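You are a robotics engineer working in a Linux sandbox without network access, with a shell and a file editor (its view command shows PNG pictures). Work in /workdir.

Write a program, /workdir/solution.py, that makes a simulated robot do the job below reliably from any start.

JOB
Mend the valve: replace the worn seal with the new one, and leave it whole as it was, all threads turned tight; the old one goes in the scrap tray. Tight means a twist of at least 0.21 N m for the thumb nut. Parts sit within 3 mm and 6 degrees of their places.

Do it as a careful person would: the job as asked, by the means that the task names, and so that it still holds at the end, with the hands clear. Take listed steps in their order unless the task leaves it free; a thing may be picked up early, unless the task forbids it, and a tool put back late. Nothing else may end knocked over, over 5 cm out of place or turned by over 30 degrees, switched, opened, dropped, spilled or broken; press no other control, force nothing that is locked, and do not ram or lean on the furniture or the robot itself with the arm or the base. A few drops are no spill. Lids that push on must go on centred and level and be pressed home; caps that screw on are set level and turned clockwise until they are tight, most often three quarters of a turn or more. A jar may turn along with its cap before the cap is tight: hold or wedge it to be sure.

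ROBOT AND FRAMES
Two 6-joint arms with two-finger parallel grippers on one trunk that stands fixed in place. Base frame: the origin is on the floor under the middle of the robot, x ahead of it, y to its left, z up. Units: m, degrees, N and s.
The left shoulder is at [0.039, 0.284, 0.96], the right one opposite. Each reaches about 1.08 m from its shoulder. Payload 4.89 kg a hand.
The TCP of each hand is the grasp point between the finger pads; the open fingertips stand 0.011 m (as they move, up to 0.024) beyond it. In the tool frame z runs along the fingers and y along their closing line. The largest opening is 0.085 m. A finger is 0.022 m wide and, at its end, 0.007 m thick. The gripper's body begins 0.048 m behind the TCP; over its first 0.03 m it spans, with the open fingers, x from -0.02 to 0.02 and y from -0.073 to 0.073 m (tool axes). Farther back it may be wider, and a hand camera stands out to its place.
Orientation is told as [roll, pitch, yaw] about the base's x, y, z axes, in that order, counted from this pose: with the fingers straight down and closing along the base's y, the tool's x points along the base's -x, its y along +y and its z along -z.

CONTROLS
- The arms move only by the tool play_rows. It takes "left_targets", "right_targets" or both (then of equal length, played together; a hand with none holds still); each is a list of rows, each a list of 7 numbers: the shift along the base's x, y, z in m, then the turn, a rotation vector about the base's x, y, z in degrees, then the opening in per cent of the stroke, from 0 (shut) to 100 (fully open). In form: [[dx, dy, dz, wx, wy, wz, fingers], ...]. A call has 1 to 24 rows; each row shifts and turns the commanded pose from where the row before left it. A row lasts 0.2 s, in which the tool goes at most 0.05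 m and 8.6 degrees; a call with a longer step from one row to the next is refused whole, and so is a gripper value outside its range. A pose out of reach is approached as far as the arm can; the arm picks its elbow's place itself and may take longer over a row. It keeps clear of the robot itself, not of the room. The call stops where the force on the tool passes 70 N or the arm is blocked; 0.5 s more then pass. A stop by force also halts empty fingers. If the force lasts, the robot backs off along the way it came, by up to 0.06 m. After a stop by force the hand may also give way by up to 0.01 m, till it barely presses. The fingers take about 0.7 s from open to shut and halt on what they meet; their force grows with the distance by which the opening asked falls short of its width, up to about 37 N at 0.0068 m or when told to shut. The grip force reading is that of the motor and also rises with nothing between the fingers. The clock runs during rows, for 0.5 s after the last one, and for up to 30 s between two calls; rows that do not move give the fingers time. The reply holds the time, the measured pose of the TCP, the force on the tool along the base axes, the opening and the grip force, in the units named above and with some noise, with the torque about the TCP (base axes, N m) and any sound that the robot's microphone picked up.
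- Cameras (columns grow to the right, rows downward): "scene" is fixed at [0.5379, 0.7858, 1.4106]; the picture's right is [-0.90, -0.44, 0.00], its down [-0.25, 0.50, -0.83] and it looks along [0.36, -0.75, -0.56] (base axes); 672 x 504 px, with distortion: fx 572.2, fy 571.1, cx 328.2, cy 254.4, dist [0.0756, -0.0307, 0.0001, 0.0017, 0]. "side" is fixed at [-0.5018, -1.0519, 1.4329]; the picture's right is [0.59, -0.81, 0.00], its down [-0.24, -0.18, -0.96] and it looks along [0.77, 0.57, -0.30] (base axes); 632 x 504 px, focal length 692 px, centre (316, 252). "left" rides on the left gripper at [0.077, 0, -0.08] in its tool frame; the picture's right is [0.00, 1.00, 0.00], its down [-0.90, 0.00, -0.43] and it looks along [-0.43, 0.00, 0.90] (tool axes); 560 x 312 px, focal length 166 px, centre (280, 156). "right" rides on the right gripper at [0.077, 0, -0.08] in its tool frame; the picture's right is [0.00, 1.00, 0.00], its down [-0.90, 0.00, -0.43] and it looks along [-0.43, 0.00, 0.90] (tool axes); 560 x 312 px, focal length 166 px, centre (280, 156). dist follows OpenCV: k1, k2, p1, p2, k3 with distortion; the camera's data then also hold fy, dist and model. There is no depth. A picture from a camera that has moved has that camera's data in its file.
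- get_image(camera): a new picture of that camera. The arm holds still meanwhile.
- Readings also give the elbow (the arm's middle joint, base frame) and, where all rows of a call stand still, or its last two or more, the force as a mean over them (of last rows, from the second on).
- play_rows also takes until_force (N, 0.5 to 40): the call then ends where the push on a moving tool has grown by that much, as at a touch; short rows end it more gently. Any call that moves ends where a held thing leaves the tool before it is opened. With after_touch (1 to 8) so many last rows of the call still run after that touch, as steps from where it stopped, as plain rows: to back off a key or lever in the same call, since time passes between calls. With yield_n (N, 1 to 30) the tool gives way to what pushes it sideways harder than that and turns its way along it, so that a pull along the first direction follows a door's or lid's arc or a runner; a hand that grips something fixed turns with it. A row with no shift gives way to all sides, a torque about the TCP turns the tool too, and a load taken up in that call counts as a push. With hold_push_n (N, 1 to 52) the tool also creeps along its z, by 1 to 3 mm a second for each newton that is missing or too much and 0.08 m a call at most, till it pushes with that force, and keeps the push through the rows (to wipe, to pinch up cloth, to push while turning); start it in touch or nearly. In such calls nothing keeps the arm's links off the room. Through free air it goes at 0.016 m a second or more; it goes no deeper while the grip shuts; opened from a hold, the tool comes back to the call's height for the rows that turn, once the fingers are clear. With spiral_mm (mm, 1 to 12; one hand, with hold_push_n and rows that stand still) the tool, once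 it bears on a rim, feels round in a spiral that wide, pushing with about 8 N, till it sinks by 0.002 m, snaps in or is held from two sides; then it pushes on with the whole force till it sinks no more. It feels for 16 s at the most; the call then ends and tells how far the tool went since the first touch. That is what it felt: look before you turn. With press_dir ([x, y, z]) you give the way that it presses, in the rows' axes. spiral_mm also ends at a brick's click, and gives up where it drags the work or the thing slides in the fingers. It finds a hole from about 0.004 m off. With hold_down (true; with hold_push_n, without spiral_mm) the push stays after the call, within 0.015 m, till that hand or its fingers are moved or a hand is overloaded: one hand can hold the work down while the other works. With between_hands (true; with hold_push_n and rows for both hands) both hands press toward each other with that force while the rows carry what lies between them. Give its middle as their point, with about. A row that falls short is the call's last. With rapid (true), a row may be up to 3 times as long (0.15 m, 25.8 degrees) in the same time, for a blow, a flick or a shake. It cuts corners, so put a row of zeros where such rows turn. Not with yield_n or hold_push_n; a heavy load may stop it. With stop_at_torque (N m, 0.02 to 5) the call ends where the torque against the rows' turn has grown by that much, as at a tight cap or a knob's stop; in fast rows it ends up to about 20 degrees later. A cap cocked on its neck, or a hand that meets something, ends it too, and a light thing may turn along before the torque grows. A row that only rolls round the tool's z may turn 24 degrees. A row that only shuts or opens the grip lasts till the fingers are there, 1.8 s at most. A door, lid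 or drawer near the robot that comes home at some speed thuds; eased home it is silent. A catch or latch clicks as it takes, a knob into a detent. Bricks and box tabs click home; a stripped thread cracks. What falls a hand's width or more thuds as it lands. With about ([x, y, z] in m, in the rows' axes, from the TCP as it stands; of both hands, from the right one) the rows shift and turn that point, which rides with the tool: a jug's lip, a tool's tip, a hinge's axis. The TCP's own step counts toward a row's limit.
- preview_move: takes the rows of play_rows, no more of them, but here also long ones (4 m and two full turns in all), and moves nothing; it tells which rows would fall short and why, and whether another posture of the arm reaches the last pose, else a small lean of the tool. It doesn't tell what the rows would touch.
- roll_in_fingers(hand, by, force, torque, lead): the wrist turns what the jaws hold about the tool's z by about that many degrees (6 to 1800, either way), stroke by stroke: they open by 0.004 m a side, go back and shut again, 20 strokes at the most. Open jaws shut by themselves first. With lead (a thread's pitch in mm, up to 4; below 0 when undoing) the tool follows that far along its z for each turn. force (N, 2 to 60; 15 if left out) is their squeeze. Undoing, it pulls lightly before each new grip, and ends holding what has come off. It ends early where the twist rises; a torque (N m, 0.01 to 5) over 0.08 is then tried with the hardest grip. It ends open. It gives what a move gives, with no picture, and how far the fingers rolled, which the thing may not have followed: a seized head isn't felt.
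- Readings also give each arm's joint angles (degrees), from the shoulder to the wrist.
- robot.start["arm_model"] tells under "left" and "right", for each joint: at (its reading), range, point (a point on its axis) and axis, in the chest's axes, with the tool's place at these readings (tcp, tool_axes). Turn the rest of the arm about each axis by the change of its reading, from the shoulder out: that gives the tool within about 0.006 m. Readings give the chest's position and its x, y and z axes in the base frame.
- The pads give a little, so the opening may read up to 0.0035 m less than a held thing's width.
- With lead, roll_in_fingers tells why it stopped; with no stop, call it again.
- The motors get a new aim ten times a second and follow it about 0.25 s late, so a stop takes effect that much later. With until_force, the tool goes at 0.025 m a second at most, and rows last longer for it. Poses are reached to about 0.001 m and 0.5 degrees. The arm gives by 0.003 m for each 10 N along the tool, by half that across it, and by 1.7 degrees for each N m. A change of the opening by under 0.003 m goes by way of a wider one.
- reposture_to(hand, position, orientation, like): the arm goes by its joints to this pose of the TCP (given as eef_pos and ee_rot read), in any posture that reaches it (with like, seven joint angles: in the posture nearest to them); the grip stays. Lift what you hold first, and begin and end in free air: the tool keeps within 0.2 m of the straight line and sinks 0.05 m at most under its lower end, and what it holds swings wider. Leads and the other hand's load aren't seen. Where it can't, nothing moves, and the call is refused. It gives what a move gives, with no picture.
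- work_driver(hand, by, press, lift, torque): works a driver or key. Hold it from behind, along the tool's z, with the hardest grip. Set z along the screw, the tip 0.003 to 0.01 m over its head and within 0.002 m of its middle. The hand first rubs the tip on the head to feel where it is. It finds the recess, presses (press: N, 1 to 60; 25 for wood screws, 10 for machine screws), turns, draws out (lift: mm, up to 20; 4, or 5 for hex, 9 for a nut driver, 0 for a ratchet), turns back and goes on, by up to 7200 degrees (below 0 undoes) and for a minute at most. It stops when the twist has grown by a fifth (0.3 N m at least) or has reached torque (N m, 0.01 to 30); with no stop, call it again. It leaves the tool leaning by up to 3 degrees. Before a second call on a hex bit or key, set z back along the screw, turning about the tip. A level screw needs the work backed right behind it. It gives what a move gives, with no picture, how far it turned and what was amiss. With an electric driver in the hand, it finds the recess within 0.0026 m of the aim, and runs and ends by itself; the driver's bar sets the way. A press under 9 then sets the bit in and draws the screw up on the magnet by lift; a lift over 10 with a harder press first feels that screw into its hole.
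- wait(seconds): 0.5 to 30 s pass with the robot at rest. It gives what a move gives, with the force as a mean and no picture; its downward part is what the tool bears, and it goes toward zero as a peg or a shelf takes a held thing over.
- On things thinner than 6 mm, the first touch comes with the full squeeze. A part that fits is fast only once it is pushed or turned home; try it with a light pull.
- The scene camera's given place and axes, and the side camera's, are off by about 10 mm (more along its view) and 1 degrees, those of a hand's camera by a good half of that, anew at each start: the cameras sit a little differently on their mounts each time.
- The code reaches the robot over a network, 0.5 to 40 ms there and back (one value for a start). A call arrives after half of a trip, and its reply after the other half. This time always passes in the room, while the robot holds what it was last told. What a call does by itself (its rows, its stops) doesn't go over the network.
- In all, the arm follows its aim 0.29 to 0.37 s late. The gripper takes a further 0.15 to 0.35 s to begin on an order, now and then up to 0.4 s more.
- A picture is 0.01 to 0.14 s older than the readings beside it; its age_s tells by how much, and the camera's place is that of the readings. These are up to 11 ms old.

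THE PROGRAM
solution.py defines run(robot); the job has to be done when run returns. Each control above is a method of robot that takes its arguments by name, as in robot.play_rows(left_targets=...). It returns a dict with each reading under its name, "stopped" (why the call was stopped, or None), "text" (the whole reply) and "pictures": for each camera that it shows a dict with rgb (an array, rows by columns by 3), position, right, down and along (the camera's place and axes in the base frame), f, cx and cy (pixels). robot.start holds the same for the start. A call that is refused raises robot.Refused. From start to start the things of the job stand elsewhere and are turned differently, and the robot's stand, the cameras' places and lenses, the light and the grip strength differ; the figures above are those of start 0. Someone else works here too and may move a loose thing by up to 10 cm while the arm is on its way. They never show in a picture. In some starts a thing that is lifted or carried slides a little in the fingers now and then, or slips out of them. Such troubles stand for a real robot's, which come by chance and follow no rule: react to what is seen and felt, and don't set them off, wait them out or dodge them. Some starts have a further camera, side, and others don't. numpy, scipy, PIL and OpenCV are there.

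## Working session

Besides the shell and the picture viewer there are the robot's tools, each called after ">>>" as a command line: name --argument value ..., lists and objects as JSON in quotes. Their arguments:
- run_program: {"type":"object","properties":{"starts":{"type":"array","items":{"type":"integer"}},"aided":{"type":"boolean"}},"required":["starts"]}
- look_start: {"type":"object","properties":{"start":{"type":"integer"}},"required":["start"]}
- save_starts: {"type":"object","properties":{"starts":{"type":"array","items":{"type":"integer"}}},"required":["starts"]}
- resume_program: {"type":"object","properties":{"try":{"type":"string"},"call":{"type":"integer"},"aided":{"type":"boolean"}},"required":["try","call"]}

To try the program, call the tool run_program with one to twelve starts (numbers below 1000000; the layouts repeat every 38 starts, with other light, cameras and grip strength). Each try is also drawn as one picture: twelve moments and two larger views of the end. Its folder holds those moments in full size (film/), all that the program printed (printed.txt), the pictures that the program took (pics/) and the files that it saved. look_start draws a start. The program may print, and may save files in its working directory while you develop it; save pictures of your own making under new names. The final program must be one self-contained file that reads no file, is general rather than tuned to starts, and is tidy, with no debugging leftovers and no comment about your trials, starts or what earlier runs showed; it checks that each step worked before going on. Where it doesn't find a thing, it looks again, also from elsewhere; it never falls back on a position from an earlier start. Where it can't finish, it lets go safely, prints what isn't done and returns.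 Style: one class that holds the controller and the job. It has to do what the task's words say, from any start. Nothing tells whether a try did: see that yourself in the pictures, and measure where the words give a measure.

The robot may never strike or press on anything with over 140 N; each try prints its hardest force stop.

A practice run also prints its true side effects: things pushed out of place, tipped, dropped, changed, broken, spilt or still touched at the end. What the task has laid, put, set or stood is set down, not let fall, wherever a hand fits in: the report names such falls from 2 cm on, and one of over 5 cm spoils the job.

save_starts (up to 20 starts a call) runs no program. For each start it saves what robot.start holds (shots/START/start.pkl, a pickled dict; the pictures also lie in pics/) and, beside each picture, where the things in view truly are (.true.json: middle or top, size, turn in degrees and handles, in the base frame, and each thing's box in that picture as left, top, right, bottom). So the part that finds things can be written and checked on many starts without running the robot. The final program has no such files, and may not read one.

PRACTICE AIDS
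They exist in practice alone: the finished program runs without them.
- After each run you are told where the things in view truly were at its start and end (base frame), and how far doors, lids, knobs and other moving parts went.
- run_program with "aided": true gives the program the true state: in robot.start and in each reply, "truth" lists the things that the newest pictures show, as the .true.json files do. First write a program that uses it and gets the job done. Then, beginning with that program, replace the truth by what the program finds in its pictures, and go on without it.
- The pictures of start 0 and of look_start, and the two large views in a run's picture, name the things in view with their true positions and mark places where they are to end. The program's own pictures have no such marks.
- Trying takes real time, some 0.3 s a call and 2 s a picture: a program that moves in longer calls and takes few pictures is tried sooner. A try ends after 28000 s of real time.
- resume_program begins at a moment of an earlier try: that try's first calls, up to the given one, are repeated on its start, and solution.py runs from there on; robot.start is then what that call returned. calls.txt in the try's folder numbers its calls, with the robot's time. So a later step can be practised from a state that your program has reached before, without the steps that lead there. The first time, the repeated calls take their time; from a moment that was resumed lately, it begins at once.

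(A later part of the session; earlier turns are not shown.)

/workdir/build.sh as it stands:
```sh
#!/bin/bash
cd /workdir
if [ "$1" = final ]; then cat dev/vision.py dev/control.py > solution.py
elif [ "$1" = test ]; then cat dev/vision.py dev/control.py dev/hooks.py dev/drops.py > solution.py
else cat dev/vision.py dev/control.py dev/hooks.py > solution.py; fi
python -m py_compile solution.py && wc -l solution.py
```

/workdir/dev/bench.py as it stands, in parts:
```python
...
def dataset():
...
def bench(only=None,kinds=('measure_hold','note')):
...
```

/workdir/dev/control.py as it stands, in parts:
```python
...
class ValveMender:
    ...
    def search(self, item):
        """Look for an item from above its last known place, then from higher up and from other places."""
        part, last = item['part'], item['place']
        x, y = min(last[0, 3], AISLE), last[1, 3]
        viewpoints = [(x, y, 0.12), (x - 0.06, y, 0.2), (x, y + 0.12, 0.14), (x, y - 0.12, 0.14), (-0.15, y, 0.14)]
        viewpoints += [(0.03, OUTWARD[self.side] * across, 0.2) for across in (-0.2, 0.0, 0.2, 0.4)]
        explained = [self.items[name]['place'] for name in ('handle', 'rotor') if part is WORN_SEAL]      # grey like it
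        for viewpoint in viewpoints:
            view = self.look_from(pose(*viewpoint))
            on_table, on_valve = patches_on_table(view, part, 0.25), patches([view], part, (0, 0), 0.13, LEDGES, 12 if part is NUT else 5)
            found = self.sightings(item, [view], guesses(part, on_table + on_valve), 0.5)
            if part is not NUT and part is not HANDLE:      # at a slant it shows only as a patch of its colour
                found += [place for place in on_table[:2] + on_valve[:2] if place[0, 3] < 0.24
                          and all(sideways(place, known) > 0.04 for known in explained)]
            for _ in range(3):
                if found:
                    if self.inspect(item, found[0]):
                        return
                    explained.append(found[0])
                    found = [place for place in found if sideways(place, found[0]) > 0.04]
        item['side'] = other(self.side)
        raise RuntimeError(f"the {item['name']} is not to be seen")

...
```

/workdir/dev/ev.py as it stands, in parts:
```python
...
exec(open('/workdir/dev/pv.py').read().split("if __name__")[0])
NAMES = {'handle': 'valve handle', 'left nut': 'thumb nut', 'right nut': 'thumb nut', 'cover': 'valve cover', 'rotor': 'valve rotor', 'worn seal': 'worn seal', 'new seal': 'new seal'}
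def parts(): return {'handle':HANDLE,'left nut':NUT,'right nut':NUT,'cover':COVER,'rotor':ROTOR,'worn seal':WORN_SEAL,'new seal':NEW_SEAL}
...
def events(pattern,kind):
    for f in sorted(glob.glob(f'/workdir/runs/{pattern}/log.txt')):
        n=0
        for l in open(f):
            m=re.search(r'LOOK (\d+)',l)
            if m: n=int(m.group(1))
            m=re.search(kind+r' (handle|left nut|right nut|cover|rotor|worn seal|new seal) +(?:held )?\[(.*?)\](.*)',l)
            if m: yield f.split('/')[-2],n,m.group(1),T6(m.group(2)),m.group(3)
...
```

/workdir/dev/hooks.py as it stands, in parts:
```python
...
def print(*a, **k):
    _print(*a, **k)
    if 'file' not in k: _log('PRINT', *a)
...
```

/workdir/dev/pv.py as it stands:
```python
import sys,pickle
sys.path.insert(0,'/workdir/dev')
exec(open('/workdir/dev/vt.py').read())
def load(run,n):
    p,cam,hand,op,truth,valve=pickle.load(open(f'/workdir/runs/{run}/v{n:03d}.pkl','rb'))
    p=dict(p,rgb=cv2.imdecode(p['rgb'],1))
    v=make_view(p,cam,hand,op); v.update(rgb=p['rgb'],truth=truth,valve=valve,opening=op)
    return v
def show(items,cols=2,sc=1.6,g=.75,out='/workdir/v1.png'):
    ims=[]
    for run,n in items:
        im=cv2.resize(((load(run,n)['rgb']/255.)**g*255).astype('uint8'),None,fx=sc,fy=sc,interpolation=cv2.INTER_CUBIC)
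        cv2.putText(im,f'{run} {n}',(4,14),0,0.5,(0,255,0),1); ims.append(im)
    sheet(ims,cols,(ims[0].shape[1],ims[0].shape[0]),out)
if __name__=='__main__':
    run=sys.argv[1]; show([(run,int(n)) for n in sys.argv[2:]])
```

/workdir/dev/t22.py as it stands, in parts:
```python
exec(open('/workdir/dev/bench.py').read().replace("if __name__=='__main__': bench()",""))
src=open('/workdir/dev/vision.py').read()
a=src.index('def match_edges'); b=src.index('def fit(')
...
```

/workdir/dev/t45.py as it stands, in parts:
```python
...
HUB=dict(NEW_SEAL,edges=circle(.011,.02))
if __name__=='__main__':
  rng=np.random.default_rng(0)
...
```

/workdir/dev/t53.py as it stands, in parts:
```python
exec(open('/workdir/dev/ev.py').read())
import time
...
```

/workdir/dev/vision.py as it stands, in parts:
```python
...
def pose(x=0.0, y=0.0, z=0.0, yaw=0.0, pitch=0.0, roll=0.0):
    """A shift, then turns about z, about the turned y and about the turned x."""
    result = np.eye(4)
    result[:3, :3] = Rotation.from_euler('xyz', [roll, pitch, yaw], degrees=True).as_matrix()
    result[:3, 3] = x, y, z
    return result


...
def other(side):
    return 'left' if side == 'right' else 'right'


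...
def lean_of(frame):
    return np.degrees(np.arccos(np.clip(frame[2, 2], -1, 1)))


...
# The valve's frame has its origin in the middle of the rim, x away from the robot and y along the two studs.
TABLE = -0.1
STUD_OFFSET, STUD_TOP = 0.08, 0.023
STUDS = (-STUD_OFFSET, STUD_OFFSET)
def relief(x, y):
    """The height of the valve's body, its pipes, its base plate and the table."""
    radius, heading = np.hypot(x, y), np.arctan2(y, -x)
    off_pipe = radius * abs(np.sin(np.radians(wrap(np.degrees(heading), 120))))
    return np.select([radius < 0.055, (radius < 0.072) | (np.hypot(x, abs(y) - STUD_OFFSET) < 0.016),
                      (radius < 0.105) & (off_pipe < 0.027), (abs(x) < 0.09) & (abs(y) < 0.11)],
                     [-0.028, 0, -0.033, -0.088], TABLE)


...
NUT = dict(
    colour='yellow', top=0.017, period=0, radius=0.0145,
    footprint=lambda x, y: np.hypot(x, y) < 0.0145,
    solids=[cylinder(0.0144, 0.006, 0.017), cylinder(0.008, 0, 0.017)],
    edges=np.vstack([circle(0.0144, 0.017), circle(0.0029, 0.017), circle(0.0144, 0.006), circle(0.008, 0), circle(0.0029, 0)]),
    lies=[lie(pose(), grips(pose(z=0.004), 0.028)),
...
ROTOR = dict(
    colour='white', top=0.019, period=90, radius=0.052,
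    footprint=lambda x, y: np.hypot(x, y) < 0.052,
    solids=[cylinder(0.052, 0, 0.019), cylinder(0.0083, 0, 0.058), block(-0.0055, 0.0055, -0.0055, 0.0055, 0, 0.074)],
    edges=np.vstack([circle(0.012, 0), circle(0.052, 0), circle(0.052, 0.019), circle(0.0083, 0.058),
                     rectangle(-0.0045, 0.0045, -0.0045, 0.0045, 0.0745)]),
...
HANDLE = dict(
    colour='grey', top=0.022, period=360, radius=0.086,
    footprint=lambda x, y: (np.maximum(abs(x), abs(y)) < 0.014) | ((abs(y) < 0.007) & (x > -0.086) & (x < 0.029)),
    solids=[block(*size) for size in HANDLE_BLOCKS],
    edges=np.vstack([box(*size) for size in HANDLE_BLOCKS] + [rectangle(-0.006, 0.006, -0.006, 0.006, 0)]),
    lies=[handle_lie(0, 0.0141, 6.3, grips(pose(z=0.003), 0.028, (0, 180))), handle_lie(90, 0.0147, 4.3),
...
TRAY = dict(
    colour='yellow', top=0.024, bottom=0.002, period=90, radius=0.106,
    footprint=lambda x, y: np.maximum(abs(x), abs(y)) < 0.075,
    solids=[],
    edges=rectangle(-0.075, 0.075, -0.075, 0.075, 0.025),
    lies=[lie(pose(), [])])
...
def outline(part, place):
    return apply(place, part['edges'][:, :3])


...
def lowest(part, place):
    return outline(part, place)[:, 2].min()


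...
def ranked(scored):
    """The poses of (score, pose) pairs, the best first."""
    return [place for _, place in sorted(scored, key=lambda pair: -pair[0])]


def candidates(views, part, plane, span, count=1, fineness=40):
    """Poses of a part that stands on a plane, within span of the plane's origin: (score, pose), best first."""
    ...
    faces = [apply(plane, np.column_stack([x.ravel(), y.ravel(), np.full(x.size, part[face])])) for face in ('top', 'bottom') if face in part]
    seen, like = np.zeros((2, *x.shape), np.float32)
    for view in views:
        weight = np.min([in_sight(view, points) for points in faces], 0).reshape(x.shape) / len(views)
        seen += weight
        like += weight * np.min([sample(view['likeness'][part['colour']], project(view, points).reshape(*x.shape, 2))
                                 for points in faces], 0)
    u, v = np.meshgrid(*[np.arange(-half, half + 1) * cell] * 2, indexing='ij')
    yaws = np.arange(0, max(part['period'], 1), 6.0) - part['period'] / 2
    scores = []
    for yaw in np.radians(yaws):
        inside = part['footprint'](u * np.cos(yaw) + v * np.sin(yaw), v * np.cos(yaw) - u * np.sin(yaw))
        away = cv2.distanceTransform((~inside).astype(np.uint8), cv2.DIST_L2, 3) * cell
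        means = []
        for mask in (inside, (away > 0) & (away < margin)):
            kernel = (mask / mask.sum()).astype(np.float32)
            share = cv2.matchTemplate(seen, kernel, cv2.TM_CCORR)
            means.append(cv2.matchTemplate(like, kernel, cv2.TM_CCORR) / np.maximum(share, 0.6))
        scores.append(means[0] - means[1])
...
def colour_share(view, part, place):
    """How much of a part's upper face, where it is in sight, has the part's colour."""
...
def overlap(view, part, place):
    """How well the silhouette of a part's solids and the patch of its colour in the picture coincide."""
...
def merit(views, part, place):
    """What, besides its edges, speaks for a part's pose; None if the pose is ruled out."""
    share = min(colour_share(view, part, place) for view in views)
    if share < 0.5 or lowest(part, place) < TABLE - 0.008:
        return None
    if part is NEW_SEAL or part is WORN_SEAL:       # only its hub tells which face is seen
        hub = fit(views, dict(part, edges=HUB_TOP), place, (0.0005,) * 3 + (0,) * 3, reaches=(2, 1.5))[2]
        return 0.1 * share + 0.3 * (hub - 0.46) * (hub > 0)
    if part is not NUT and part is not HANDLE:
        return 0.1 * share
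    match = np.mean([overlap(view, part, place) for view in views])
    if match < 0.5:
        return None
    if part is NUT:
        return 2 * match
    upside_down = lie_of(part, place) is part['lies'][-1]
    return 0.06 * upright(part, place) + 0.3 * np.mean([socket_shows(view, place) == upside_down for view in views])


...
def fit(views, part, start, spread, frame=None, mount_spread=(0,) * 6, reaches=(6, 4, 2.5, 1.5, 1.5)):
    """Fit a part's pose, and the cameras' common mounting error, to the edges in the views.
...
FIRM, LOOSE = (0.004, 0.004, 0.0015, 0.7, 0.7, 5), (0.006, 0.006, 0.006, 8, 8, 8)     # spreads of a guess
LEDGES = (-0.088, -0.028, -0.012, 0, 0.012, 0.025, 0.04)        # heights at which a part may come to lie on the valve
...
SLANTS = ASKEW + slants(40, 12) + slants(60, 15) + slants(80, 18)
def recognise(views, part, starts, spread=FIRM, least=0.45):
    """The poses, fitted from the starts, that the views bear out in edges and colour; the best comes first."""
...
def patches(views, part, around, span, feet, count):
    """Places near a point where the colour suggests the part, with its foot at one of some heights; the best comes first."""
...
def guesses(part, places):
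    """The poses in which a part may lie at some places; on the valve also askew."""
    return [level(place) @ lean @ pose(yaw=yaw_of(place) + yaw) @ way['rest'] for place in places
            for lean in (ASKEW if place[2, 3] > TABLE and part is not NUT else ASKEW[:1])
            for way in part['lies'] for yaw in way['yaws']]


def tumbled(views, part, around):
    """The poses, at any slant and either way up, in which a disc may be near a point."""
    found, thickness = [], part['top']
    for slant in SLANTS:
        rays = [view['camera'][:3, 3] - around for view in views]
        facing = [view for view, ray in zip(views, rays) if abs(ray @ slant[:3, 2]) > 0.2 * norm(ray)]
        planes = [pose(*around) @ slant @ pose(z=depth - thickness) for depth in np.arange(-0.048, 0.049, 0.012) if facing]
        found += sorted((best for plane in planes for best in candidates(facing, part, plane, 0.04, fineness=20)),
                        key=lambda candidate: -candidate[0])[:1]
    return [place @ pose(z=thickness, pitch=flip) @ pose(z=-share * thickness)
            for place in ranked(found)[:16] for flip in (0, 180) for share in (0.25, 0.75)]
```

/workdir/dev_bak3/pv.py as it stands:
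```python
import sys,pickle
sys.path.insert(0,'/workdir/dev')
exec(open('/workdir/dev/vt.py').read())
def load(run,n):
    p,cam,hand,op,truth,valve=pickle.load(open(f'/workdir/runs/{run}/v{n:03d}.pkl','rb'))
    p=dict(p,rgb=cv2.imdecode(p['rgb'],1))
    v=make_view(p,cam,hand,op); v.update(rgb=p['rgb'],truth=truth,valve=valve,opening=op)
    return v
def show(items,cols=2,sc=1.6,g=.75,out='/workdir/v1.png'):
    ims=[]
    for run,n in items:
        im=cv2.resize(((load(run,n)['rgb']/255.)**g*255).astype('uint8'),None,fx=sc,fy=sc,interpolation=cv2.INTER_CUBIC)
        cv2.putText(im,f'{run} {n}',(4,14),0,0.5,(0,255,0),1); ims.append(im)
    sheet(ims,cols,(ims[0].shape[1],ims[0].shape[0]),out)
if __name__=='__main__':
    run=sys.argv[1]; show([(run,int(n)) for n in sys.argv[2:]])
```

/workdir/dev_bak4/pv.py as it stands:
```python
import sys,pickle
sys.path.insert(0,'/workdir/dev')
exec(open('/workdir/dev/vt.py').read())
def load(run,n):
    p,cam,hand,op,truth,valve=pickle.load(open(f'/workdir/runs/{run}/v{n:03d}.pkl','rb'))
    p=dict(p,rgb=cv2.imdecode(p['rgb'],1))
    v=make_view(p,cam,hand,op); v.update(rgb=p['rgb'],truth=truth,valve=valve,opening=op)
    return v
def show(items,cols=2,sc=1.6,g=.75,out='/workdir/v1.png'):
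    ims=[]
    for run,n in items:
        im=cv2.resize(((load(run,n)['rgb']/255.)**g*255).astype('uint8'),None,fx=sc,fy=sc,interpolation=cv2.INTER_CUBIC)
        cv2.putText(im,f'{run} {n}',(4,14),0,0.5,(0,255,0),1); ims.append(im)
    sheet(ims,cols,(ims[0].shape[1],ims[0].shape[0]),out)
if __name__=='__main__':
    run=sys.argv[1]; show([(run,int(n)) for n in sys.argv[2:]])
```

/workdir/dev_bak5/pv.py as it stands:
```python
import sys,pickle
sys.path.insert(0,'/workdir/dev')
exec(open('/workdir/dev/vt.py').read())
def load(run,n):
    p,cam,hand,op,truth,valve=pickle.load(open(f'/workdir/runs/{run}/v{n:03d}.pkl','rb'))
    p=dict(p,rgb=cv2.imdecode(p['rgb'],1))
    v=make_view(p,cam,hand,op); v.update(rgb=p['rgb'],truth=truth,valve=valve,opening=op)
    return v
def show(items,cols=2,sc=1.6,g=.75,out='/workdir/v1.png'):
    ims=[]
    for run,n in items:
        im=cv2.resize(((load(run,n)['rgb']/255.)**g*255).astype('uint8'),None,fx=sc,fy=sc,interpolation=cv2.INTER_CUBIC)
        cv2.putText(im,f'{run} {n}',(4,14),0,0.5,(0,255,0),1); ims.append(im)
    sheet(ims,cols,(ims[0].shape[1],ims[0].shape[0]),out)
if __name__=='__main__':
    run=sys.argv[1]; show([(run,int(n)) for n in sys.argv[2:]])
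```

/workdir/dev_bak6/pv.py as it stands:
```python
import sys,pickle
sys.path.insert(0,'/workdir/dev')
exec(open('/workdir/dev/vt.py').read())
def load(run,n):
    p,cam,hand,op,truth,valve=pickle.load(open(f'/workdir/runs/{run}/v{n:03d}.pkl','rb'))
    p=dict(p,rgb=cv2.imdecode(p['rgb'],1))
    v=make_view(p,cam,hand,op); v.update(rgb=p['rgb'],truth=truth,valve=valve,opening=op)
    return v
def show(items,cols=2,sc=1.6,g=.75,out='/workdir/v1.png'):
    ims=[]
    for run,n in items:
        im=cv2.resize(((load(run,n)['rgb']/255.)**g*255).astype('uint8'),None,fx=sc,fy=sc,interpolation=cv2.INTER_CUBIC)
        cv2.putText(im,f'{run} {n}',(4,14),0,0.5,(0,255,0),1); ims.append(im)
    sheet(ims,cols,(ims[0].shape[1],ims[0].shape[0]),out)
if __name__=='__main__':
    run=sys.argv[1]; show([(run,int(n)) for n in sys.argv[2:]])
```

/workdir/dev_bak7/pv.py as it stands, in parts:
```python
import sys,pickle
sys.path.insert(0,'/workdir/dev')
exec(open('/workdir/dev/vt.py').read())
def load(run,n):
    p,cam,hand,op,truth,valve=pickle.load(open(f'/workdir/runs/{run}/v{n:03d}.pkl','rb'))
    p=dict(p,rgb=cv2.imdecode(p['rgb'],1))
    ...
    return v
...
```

```bash
cd /workdir && python - <<'EOF'
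exec(open('dev/pv.py').read().split("if __name__")[0])
show([('024_start7',31),('024_start7',32),('024_start7',33),('024_start14',39),('024_start0',32),('024_start11',44)],sc=1.4)
EOF
```

```text
(no output)
```

View /workdir/v1.png

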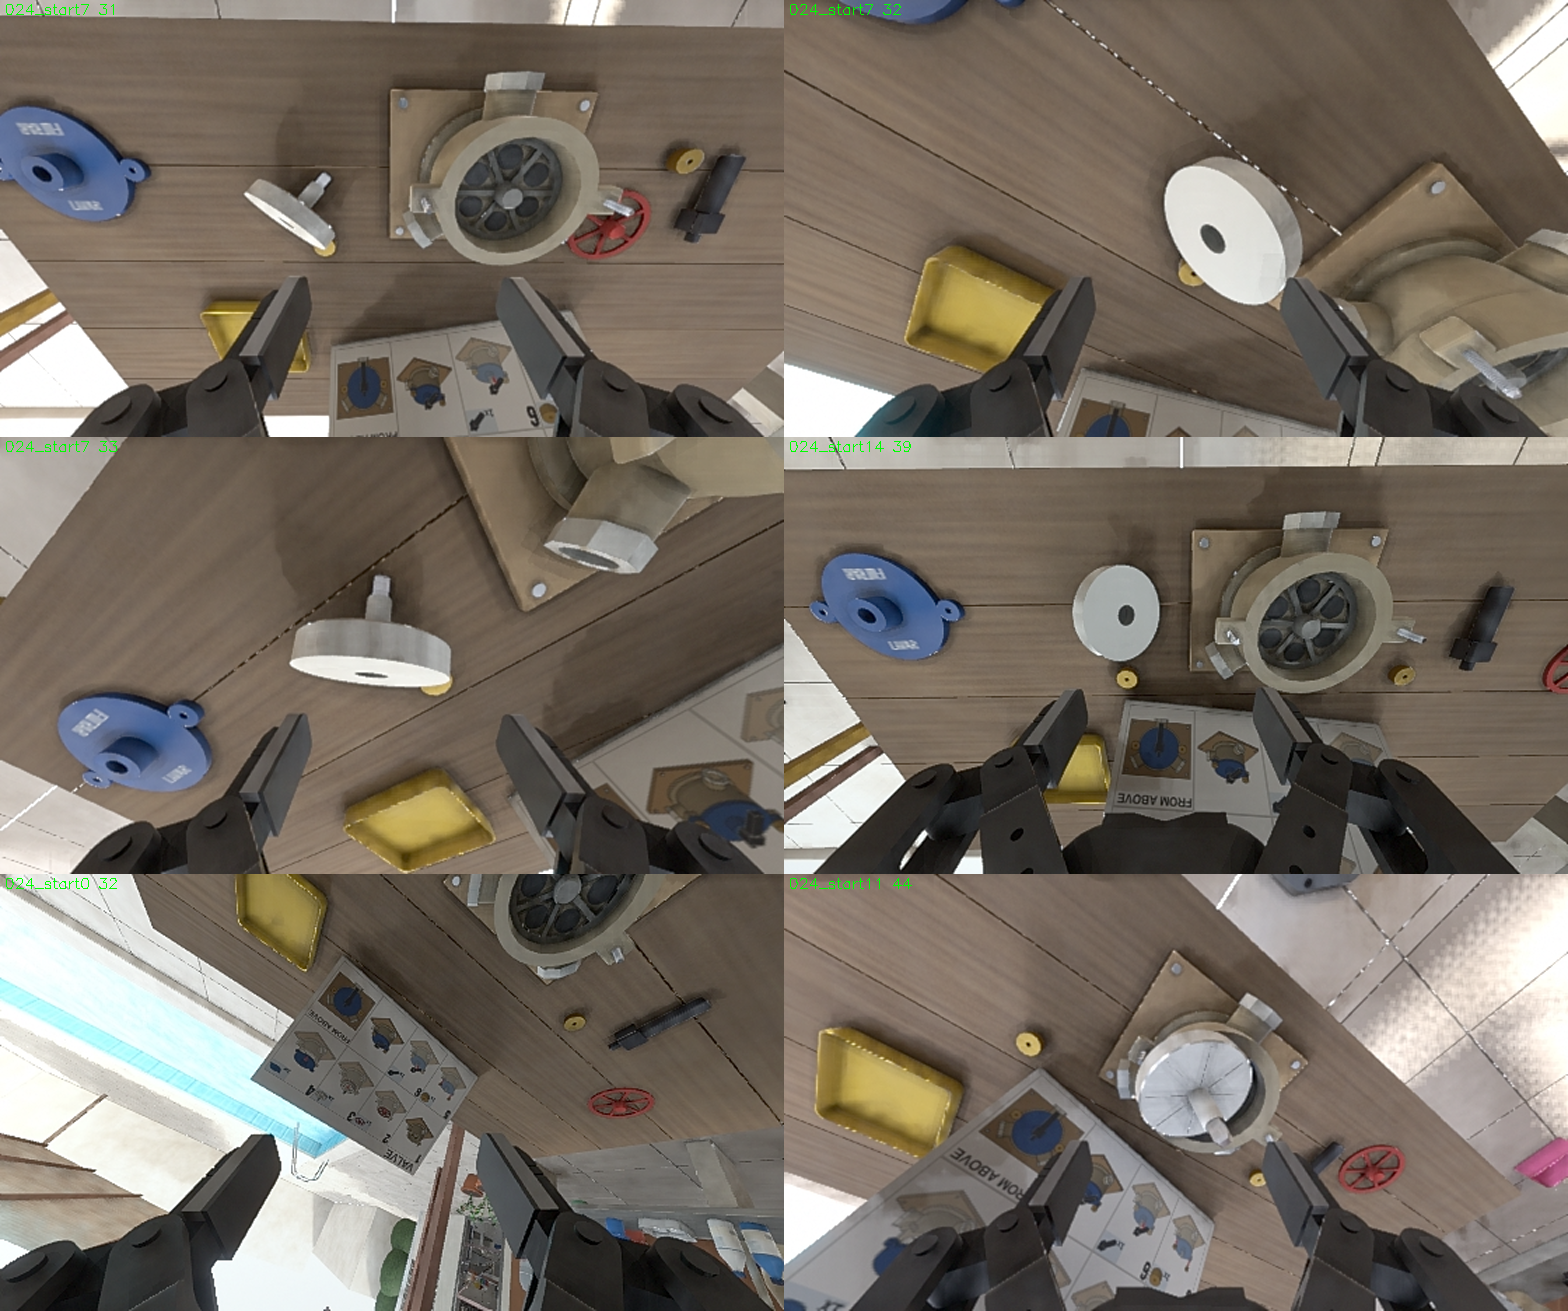

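```bash
cd /workdir && cat > dev/t54.py <<'EOF'
exec(open('/workdir/dev/ev.py').read())
import time
np.set_printoptions(precision=0,suppress=True,linewidth=200)
CZ={'cover':.0145,'rotor':.0375,'worn seal':.01,'new seal':.01}
def pairs(pattern):
    for f in sorted(glob.glob(f'/workdir/runs/{pattern}/log.txt')):
        name=None
        for l in open(f):
            m=re.search(r'> inspect (.*?) *$',l)
            if m: name,ns=m.group(1),[]
            m=re.search(r'LOOK (\d+)',l)
            if m and name:
                ns.append(int(m.group(1)))
                if len(ns)==2:
                    yield f.split('/')[-2],ns,name
                    name=None
def case(run,ns,name):
    views=[load(run,n) for n in ns]
    H=[v['hand'] for v in views]; mid=(H[0][:3,3]+H[1][:3,3])/2
    ax=H[0][:3,2]+H[1][:3,2]; ax/=norm(ax)
    c=mid-ax*(.11/ax[2]); 
    if np.hypot(c[0],abs(c[1])-.04)<.17 and c[2]<-.02: c[1]-=.04*np.sign(c[1])
    T=[t for v in views for t in v['truth'] or [] if t['name']==NAMES[name]]
    t=((inv(views[0]['valve'])@pose(*T[0]['centre']))[:3,3],T[0]['tilt']) if T else (None,None)
    return views,c,t
def starts_of(views,part,c):
    by_valve=np.hypot(*c[:2])<.17
    return guesses(part,patches(views,part,c,.05,[TABLE,*(LEDGES if by_valve else ())],3))+tumbled(views,part,np.array([c[0],c[1],max(c[2],TABLE+.03)]))
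def run_all(names,patterns,limit=3):
    seen={}
    for pat in patterns:
        for run,ns,name in pairs(pat):
            if name not in names: continue
            views,c,(tc,tilt)=case(run,ns,name); part=parts()[name]
            near=tc is not None and norm((tc-c)[:2])<.08
            key=(run,name,near,None if tc is None else tuple(tc.round(2)))
            seen[key]=seen.get(key,0)+1
            if seen[key]>limit: continue
            t=time.process_time(); F=recognise(views,part,starts_of(views,part,c),LOOSE,.56); t=time.process_time()-t
            if F:
                e=(F[0]@pose(z=CZ[name]))[:3,3]-tc if tc is not None else np.ones(3)
                ok=near and norm(e)<.005 and abs(lean_of(F[0])-tilt)<6
                print(run,ns[0],name,'near' if near else 'far ','OK   ' if ok else 'WRONG',e*1000,'lean %.0f/%s'%(lean_of(F[0]),tilt),'ov %.2f'%np.mean([overlap(v,part,F[0]) for v in views]),'%.0fs'%t,flush=True)
            elif near: print(run,ns[0],name,'near MISS ',(c-tc)*1000,tilt,'%.0fs'%t,flush=True)
if __name__=='__main__': run_all(sys.argv[1].split(','),sys.argv[2:])
EOF
timeout 570 python dev/t54.py rotor '024_*'
```

```text
024_start10 32 rotor near OK    [-1.  0.  1.] lean 1/0 ov 0.74 20s
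024_start10 41 rotor near OK    [-0.  0.  0.] lean 131/131 ov 0.93 24s
024_start10 45 rotor near OK    [ 0. -0.  1.] lean 1/0 ov 0.94 20s
024_start10 52 rotor near OK    [ 0. -0.  0.] lean 0/0 ov 0.87 25s
024_start10 61 rotor near OK    [ 0. -0.  1.] lean 131/131 ov 0.90 21s
024_start10 65 rotor near OK    [-0. -1.  1.] lean 0/0 ov 0.93 21s
024_start11 32 rotor near OK    [ 0. -0.  0.] lean 131/131 ov 0.90 23s
024_start11 36 rotor near OK    [-0. -1.  0.] lean 1/0 ov 0.93 20s
024_start11 44 rotor near WRONG [ -1. -19. -53.] lean 161/20 ov 0.88 24s
024_start14 32 rotor near OK    [ 0.  0. -0.] lean 22/22 ov 0.93 22s
024_start14 49 rotor near OK    [0. 1. 0.] lean 131/131 ov 0.93 23s
024_start14 53 rotor near OK    [ 1. -1.  0.] lean 1/0 ov 0.94 20s
024_start14 60 rotor near OK    [0. 0. 1.] lean 1/0 ov 0.86 22s
024_start14 69 rotor near OK    [-0. -0.  1.] lean 0/0 ov 0.73 19s
024_start3 32 rotor near WRONG [ 1. -0.  5.] lean 4/0 ov 0.68 24s
024_start3 39 rotor near OK    [-0.  0.  0.] lean 131/131 ov 0.84 21s
```

```bash
cd /workdir && cat > dev/t55.py <<'EOF'
exec(open('/workdir/dev/t54.py').read().split("if __name__")[0])
def hyps(views, part, around):
    found, thickness = [], part['top']
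    for slant in SLANTS:
        rays = [view['camera'][:3, 3] - around for view in views]
        facing = [view for view, ray in zip(views, rays) if abs(ray @ slant[:3, 2]) > 0.2 * norm(ray)]
        planes = [pose(*around) @ slant @ pose(z=depth - thickness) for depth in np.arange(-0.048, 0.049, 0.012) if facing]
        found += sorted((best for plane in planes for best in candidates(facing, part, plane, 0.04, fineness=20)), key=lambda candidate: -candidate[0])
    return found
for run,ns in [('024_start7',[32,33]),('024_start7',[38,39]),('024_start7',[43,44])]:
    views,c,(tc,tilt)=case(run,ns,'rotor'); print(run,ns,c*1000,tc*1000)
    if norm((tc-c)[:2])>.1: continue
    t=time.process_time(); F=hyps(views,ROTOR,np.array([c[0],c[1],max(c[2],TABLE+.03)])); print(len(F),time.process_time()-t)
    R=[]
    t=time.process_time()
    for s,p in F:
        for flip in (0,180):
            P=p@pose(z=.019,pitch=flip)@pose(z=-.0095)
            R.append((np.mean([overlap(v,ROTOR,P) for v in views]),s,P))
    print(time.process_time()-t)
    for key in (0,1):
        R.sort(key=lambda r:-r[key])
        for o,s,P in R[:5]: print('  ov %.2f s %.2f'%(o,s),((P@pose(z=.0375))[:3,3]-tc)*1000,'lean %.0f'%lean_of(P))
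        print()
EOF
python dev/t55.py
```

```text
024_start7 [32, 33] [  54. -228.  -89.] [  26. -208.  -74.]
441 17.440098307
1.9157183159999995
  ov 0.76 s 0.68 [ 8.  3. -8.] lean 140
  ov 0.72 s 0.64 [ 4. -2.  8.] lean 140
  ov 0.71 s 0.68 [ 26. -28.  35.] lean 40
  ov 0.71 s 0.55 [-4. -8. -5.] lean 140
  ov 0.70 s 0.69 [ 5. -0.  7.] lean 140

  ov 0.52 s 0.72 [ 31. -25.  12.] lean 100
  ov 0.51 s 0.72 [-12.  10.  21.] lean 80
  ov 0.70 s 0.69 [ 5. -0.  7.] lean 140
  ov 0.65 s 0.69 [ 23. -31.  50.] lean 40
  ov 0.76 s 0.68 [ 8.  3. -8.] lean 140

024_start7 [38, 39] [-178.  -13.  -89.] [  26. -208.  -74.]
024_start7 [43, 44] [110. -12.  52.] [  26. -208.  -74.]
```

```bash
cd /workdir && python - <<'EOF'
s=open('dev/vision.py').read()
s=s.replace("""    yaws = np.arange(0, max(part['period'], 1), 6.0) - part['period'] / 2
    scores = []
""","""    yaws = [0] if part is ROTOR else np.arange(0, max(part['period'], 1), 6.0) - part['period'] / 2
    scores = []
""")
old=s[s.index("def tumbled("):]
new='''def tumbled(views, part, around):
    """The poses, at any slant and either way up, in which a disc may be near a point."""
    found, thickness = [], part['top']
    for slant in SLANTS:
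        rays = [view['camera'][:3, 3] - around for view in views]
        facing = [view for view, ray in zip(views, rays) if abs(ray @ slant[:3, 2]) > 0.2 * norm(ray)]
        planes = [pose(*around) @ slant @ pose(z=depth - thickness) for depth in np.arange(-0.048, 0.049, 0.012) if facing]
        found += sorted((best for plane in planes for best in candidates(facing, part, plane, 0.04, fineness=20)),
                        key=lambda candidate: -candidate[0])[:2]
    places = [(score, place @ pose(z=thickness, pitch=flip) @ pose(z=-thickness / 2)) for score, place in found for flip in (0, 180)]
    best = ranked((score + np.mean([overlap(view, part, place) for view in views]), place) for score, place in places)[:32]
    return [fit(views, part, place, (0.01,) * 3 + (12,) * 3, reaches=(12, 9, 6))[0] for place in best]
'''
s=s.replace(old,new)
s=s.replace("""    share = min(colour_share(view, part, place) for view in views)
    if share < 0.5 or lowest(part, place) < TABLE - 0.008:
        return None
""","""    share = min(colour_share(view, part, place) for view in views)
    x, y, z = outline(part, place).T
    if share < 0.5 or (z < np.where(np.hypot(x, y) < 0.05, FLOOR, TABLE) - 0.008).any():
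        return None
""")
s=s.replace("""    if part is not NUT and part is not HANDLE:
        return 0.1 * share
    match = np.mean([overlap(view, part, place) for view in views])
    if match < 0.5:
        return None
    if part is NUT:
        return 2 * match
""","""    if part is TRAY:
        return 0.1 * share
    match = np.mean([overlap(view, part, place) for view in views])
    if match < 0.5:
        return None
    if part is not HANDLE:
        return (2 if part is NUT else 1) * match
""")
s=s.replace("TABLE = -0.1\n","TABLE, FLOOR = -0.1, -0.028        # the heights of the table and of the seat of the seal\n")
s=s.replace("[-0.028, 0, -0.033, -0.088], TABLE)","[FLOOR, 0, -0.033, -0.088], TABLE)")
open('dev/vision.py','w').write(s)
EOF
(timeout 560 python dev/t54.py rotor '024_*' > /tmp/a.txt &  timeout 560 python dev/t54.py 'cover,worn seal,new seal' '023_*' > /tmp/b.txt; wait); cat /tmp/a.txt /tmp/b.txt
```

```text
024_start10 32 rotor near OK    [-1.  0.  1.] lean 1/0 ov 0.74 8s
024_start10 41 rotor near OK    [-0.  0.  0.] lean 131/131 ov 0.93 11s
024_start10 45 rotor near OK    [ 0. -0.  1.] lean 1/0 ov 0.94 8s
024_start10 52 rotor near OK    [ 0. -0.  0.] lean 0/0 ov 0.87 13s
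024_start10 61 rotor near OK    [ 0. -0.  1.] lean 131/131 ov 0.90 8s
024_start10 65 rotor near OK    [-0. -1.  1.] lean 0/0 ov 0.93 8s
024_start11 32 rotor near OK    [ 0. -0.  0.] lean 131/131 ov 0.90 10s
024_start11 36 rotor near OK    [-0. -1.  0.] lean 1/0 ov 0.93 8s
024_start11 44 rotor near OK    [-0. -0.  0.] lean 19/20 ov 0.88 12s
024_start14 32 rotor near OK    [ 0.  0. -0.] lean 22/22 ov 0.93 12s
024_start14 49 rotor near OK    [0. 1. 0.] lean 131/131 ov 0.93 11s
024_start14 53 rotor near OK    [ 1. -1.  0.] lean 1/0 ov 0.94 8s
024_start14 60 rotor near OK    [0. 0. 1.] lean 1/0 ov 0.86 12s
024_start14 69 rotor near OK    [-0. -0.  1.] lean 0/0 ov 0.73 8s
024_start3 32 rotor near WRONG [ 1. -0.  5.] lean 4/0 ov 0.68 12s
024_start3 39 rotor near OK    [-0.  0.  0.] lean 131/131 ov 0.84 8s
024_start3 43 rotor near OK    [ 1. -1.  1.] lean 2/0 ov 0.93 8s
024_start3 50 rotor near OK    [-0. -1.  1.] lean 1/0 ov 0.92 8s
024_start3 57 rotor near OK    [0. 0. 0.] lean 8/8 ov 0.91 12s
024_start7 32 rotor near OK    [ 1. -0.  1.] lean 131/131 ov 0.92 8s
024_start7 56 rotor near MISS  [ 30.  62. -14.] 131 9s
024_start7 63 rotor near OK    [-0. -0.  2.] lean 131/131 ov 0.91 8s
023_start0 33 cover near OK    [-0.  1.  0.] lean 180/180 ov 0.96 27s
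023_start0 37 cover near OK    [ 0. -0.  0.] lean 0/0 ov 0.93 28s
023_start0 44 cover near OK    [ 0. -0. -0.] lean 180/180 ov 0.97 26s
023_start0 48 cover near OK    [0. 1. 0.] lean 0/0 ov 0.93 26s
023_start2 29 cover near OK    [ 0. -0. -0.] lean 31/31 ov 0.87 28s
023_start2 31 cover near MISS  [ 62.  36. -43.] 31 28s
023_start2 34 cover near OK    [-0. -0. -0.] lean 31/31 ov 0.90 28s
023_start3 46 worn seal near OK    [-1.  0. -0.] lean 180/180 ov 0.53 20s
023_start3 50 worn seal near OK    [-0. -0. -0.] lean 15/16 ov 0.55 17s
023_start3 58 new seal near OK    [ 0. -0. -0.] lean 180/180 ov 0.60 20s
023_start3 62 new seal near OK    [-1.  0. -1.] lean 0/0 ov 0.58 18s
023_start3 69 new seal near WRONG [  0.  -0. -16.] lean 178/0 ov 0.51 20s
023_start3 73 new seal near OK    [-0. -0. -0.] lean 179/180 ov 0.61 17s
023_start3 77 new seal near OK    [-0. -0.  0.] lean 0/0 ov 0.58 17s
023_start5 29 cover near OK    [-1.  1.  1.] lean 0/0 ov 0.87 27s
023_start5 36 cover near OK    [-1.  0.  1.] lean 0/0 ov 0.87 28s
023_start5 43 cover near OK    [ 0. -0.  1.] lean 0/0 ov 0.81 28s
023_start5 47 cover near OK    [0. 1. 1.] lean 0/0 ov 0.90 27s
023_start5 55 worn seal near OK    [-1.  0.  0.] lean 180/180 ov 0.57 19s
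023_start5 60 worn seal near OK    [-0.  1.  1.] lean 179/180 ov 0.55 19s
023_start5 64 worn seal near OK    [ 0. -0.  1.] lean 0/0 ov 0.50 16s
023_start5 73 new seal near MISS  [-72.  -1.  93.] 0 16s
023_start5 80 new seal near OK    [ 1. -0. -1.] lean 66/66 ov 0.54 18s
```

```bash
cd /workdir && cat > dev/t56.py <<'EOF'
exec(open('/workdir/dev/bench.py').read().split("if __name__")[0])
R=collections.defaultdict(list)
for kind,run,n,name,P,est in dataset():
    if 'seal' in name: continue
    v=load(run,n); part=parts()[name]
    R[(name.split()[-1],kind[:4],'valve' if abs(P[1,3])<.1 else 'table')].append([overlap(v,part,est),colour_share(v,part,est)])
np.set_printoptions(precision=2,suppress=True)
for k,a in sorted(R.items()):
    a=np.array(a); print(k,len(a),'min',a.min(0),'med',np.median(a,0),'max',a.max(0))
EOF
python dev/t56.py; grep -E "note|PRINT|OTHER|DROP|RESULT" runs/023_start3/log.txt | tail -14 | cut -c1-150
```

```text
('cover', 'meas', 'table') 23 min [0.83 0.91] med [0.86 0.96] max [0.91 0.98]
('cover', 'meas', 'valve') 26 min [0.82 0.91] med [0.86 0.95] max [0.9  0.98]
('cover', 'note', 'table') 52 min [0.9  0.93] med [0.92 0.96] max [0.95 0.98]
('cover', 'note', 'valve') 47 min [0.86 0.86] med [0.9  0.91] max [0.93 0.95]
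('handle', 'meas', 'table') 24 min [0.76 0.96] med [0.78 0.98] max [0.8  0.99]
('handle', 'meas', 'valve') 39 min [0.67 0.95] med [0.69 0.99] max [0.73 1.  ]
('handle', 'note', 'table') 57 min [0.77 0.97] med [0.81 0.98] max [0.87 1.  ]
('handle', 'note', 'valve') 47 min [0.59 0.98] med [0.63 0.99] max [0.72 1.  ]
('nut', 'meas', 'table') 48 min [0.81 0.89] med [0.89 0.94] max [0.92 0.98]
('nut', 'meas', 'valve') 48 min [0.79 0.87] med [0.86 0.93] max [0.9  0.98]
('nut', 'note', 'table') 98 min [0.74 0.84] med [0.84 0.96] max [0.88 1.  ]
('nut', 'note', 'valve') 140 min [0.73 0.84] med [0.84 0.91] max [0.88 0.98]
('rotor', 'meas', 'table') 23 min [0.84 0.96] med [0.88 0.98] max [0.9 1. ]
('rotor', 'meas', 'valve') 30 min [0.68 0.9 ] med [0.77 0.96] max [0.8  0.99]
('rotor', 'note', 'table') 48 min [0.88 0.97] med [0.95 0.99] max [0.97 1.  ]
('rotor', 'note', 'valve') 63 min [0.65 0.91] med [0.69 0.96] max [0.75 0.99]
  831.5  RESULT new seal near True
  833.5   note new seal   [  0.1  -0.3 -28.    0.    0.    0.3] truth yaw -120 tilt 0 err [ 0.3  0.4 -0.9] snap
  845.1  DROP new seal near [ 0.3 79.1 40.8  0.2  0.1 -0.1]
  857.6     note new seal   [  0.6  79.2  27.7   2.5 178.5  -0.6] truth yaw -122 tilt 0 err [-0.3 -0.2  3.8] FREE
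  857.6    plan new seal  OTHER grasp [ 13.2 128.8  44.4 -12.4 -45.4 -30. ] end [  0.  380.  -50.2  63.2 -36.5  52.1] hand [-49.  400.8 -42.  -50.5  5
  881.0    note new seal   [  1.8  77.9  28.3   2.7 179.9  -0.3] truth yaw -122 tilt 0 err [ 0.9 -1.5  4.4] FREE
  924.5     note new seal   [ -1.4 443.2 -80.   17.4 179.2  -0. ] truth centre [ -1.4 443.4 -89.1] yaw 169 tilt 180 snap
  924.5    plan new seal  OTHER grasp [-31.3 484.8 -63.3   7.4 -44.6  17.9] end [  0.  380.  -50.2  41.4 -71.7 102.4] hand [-49.  400.8 -42.  -50.5  5
  949.2    note new seal   [ -0.  443.3 -80.   18.4 179.1  -0. ] truth centre [ -1.4 443.4 -89.1] yaw 169 tilt 180 snap
  991.9     note new seal   [ -13.4  445.2 -100.     0.     0.   -10. ] truth yaw -70 tilt 0 err [ 0.  -0.2 -0.9] snap
 1013.4    note new seal   [ -13.4  445.3 -100.     0.     0.   -10.2] truth yaw -70 tilt 0 err [ 0.1 -0.1 -0.9] snap
 1041.7   note new seal   [  0.1   0.2 -28.    0.    0.    0.6] truth yaw -59 tilt 0 err [ 0.3 -0.2 -0.9] snap
 1041.7  RESULT new seal near True
 1041.7  PRINT time 1041.7 pictures 81
```

```bash
cd /workdir && python - <<'EOF'
s=open('dev/control.py').read()
s=s.replace("""        item['side'] = other(self.side)
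        raise RuntimeError(f"the {self.side} hand does not get at the {item['name']}")""","""        item['side'], item['sure'] = other(self.side), False
        raise RuntimeError(f"the {self.side} hand does not get at the {item['name']}")""")
open('dev/control.py','w').write(s)
EOF
./build.sh; mkdir -p dev_bak8 && cp dev/vision.py dev/control.py dev/hooks.py dev_bak8/
cat > dev/res.sh <<'EOF'
#!/bin/bash
# summary of natural runs: res.sh RUN
for d in /workdir/runs/$1_start*; do echo "$(basename $d): $(grep -E 'PRINT' $d/log.txt | cut -c1-90 | sed 's/ *PRINT//' | tr '\n' ';')"; done
EOF
chmod +x dev/res.sh
```

```text
1487 solution.py
```

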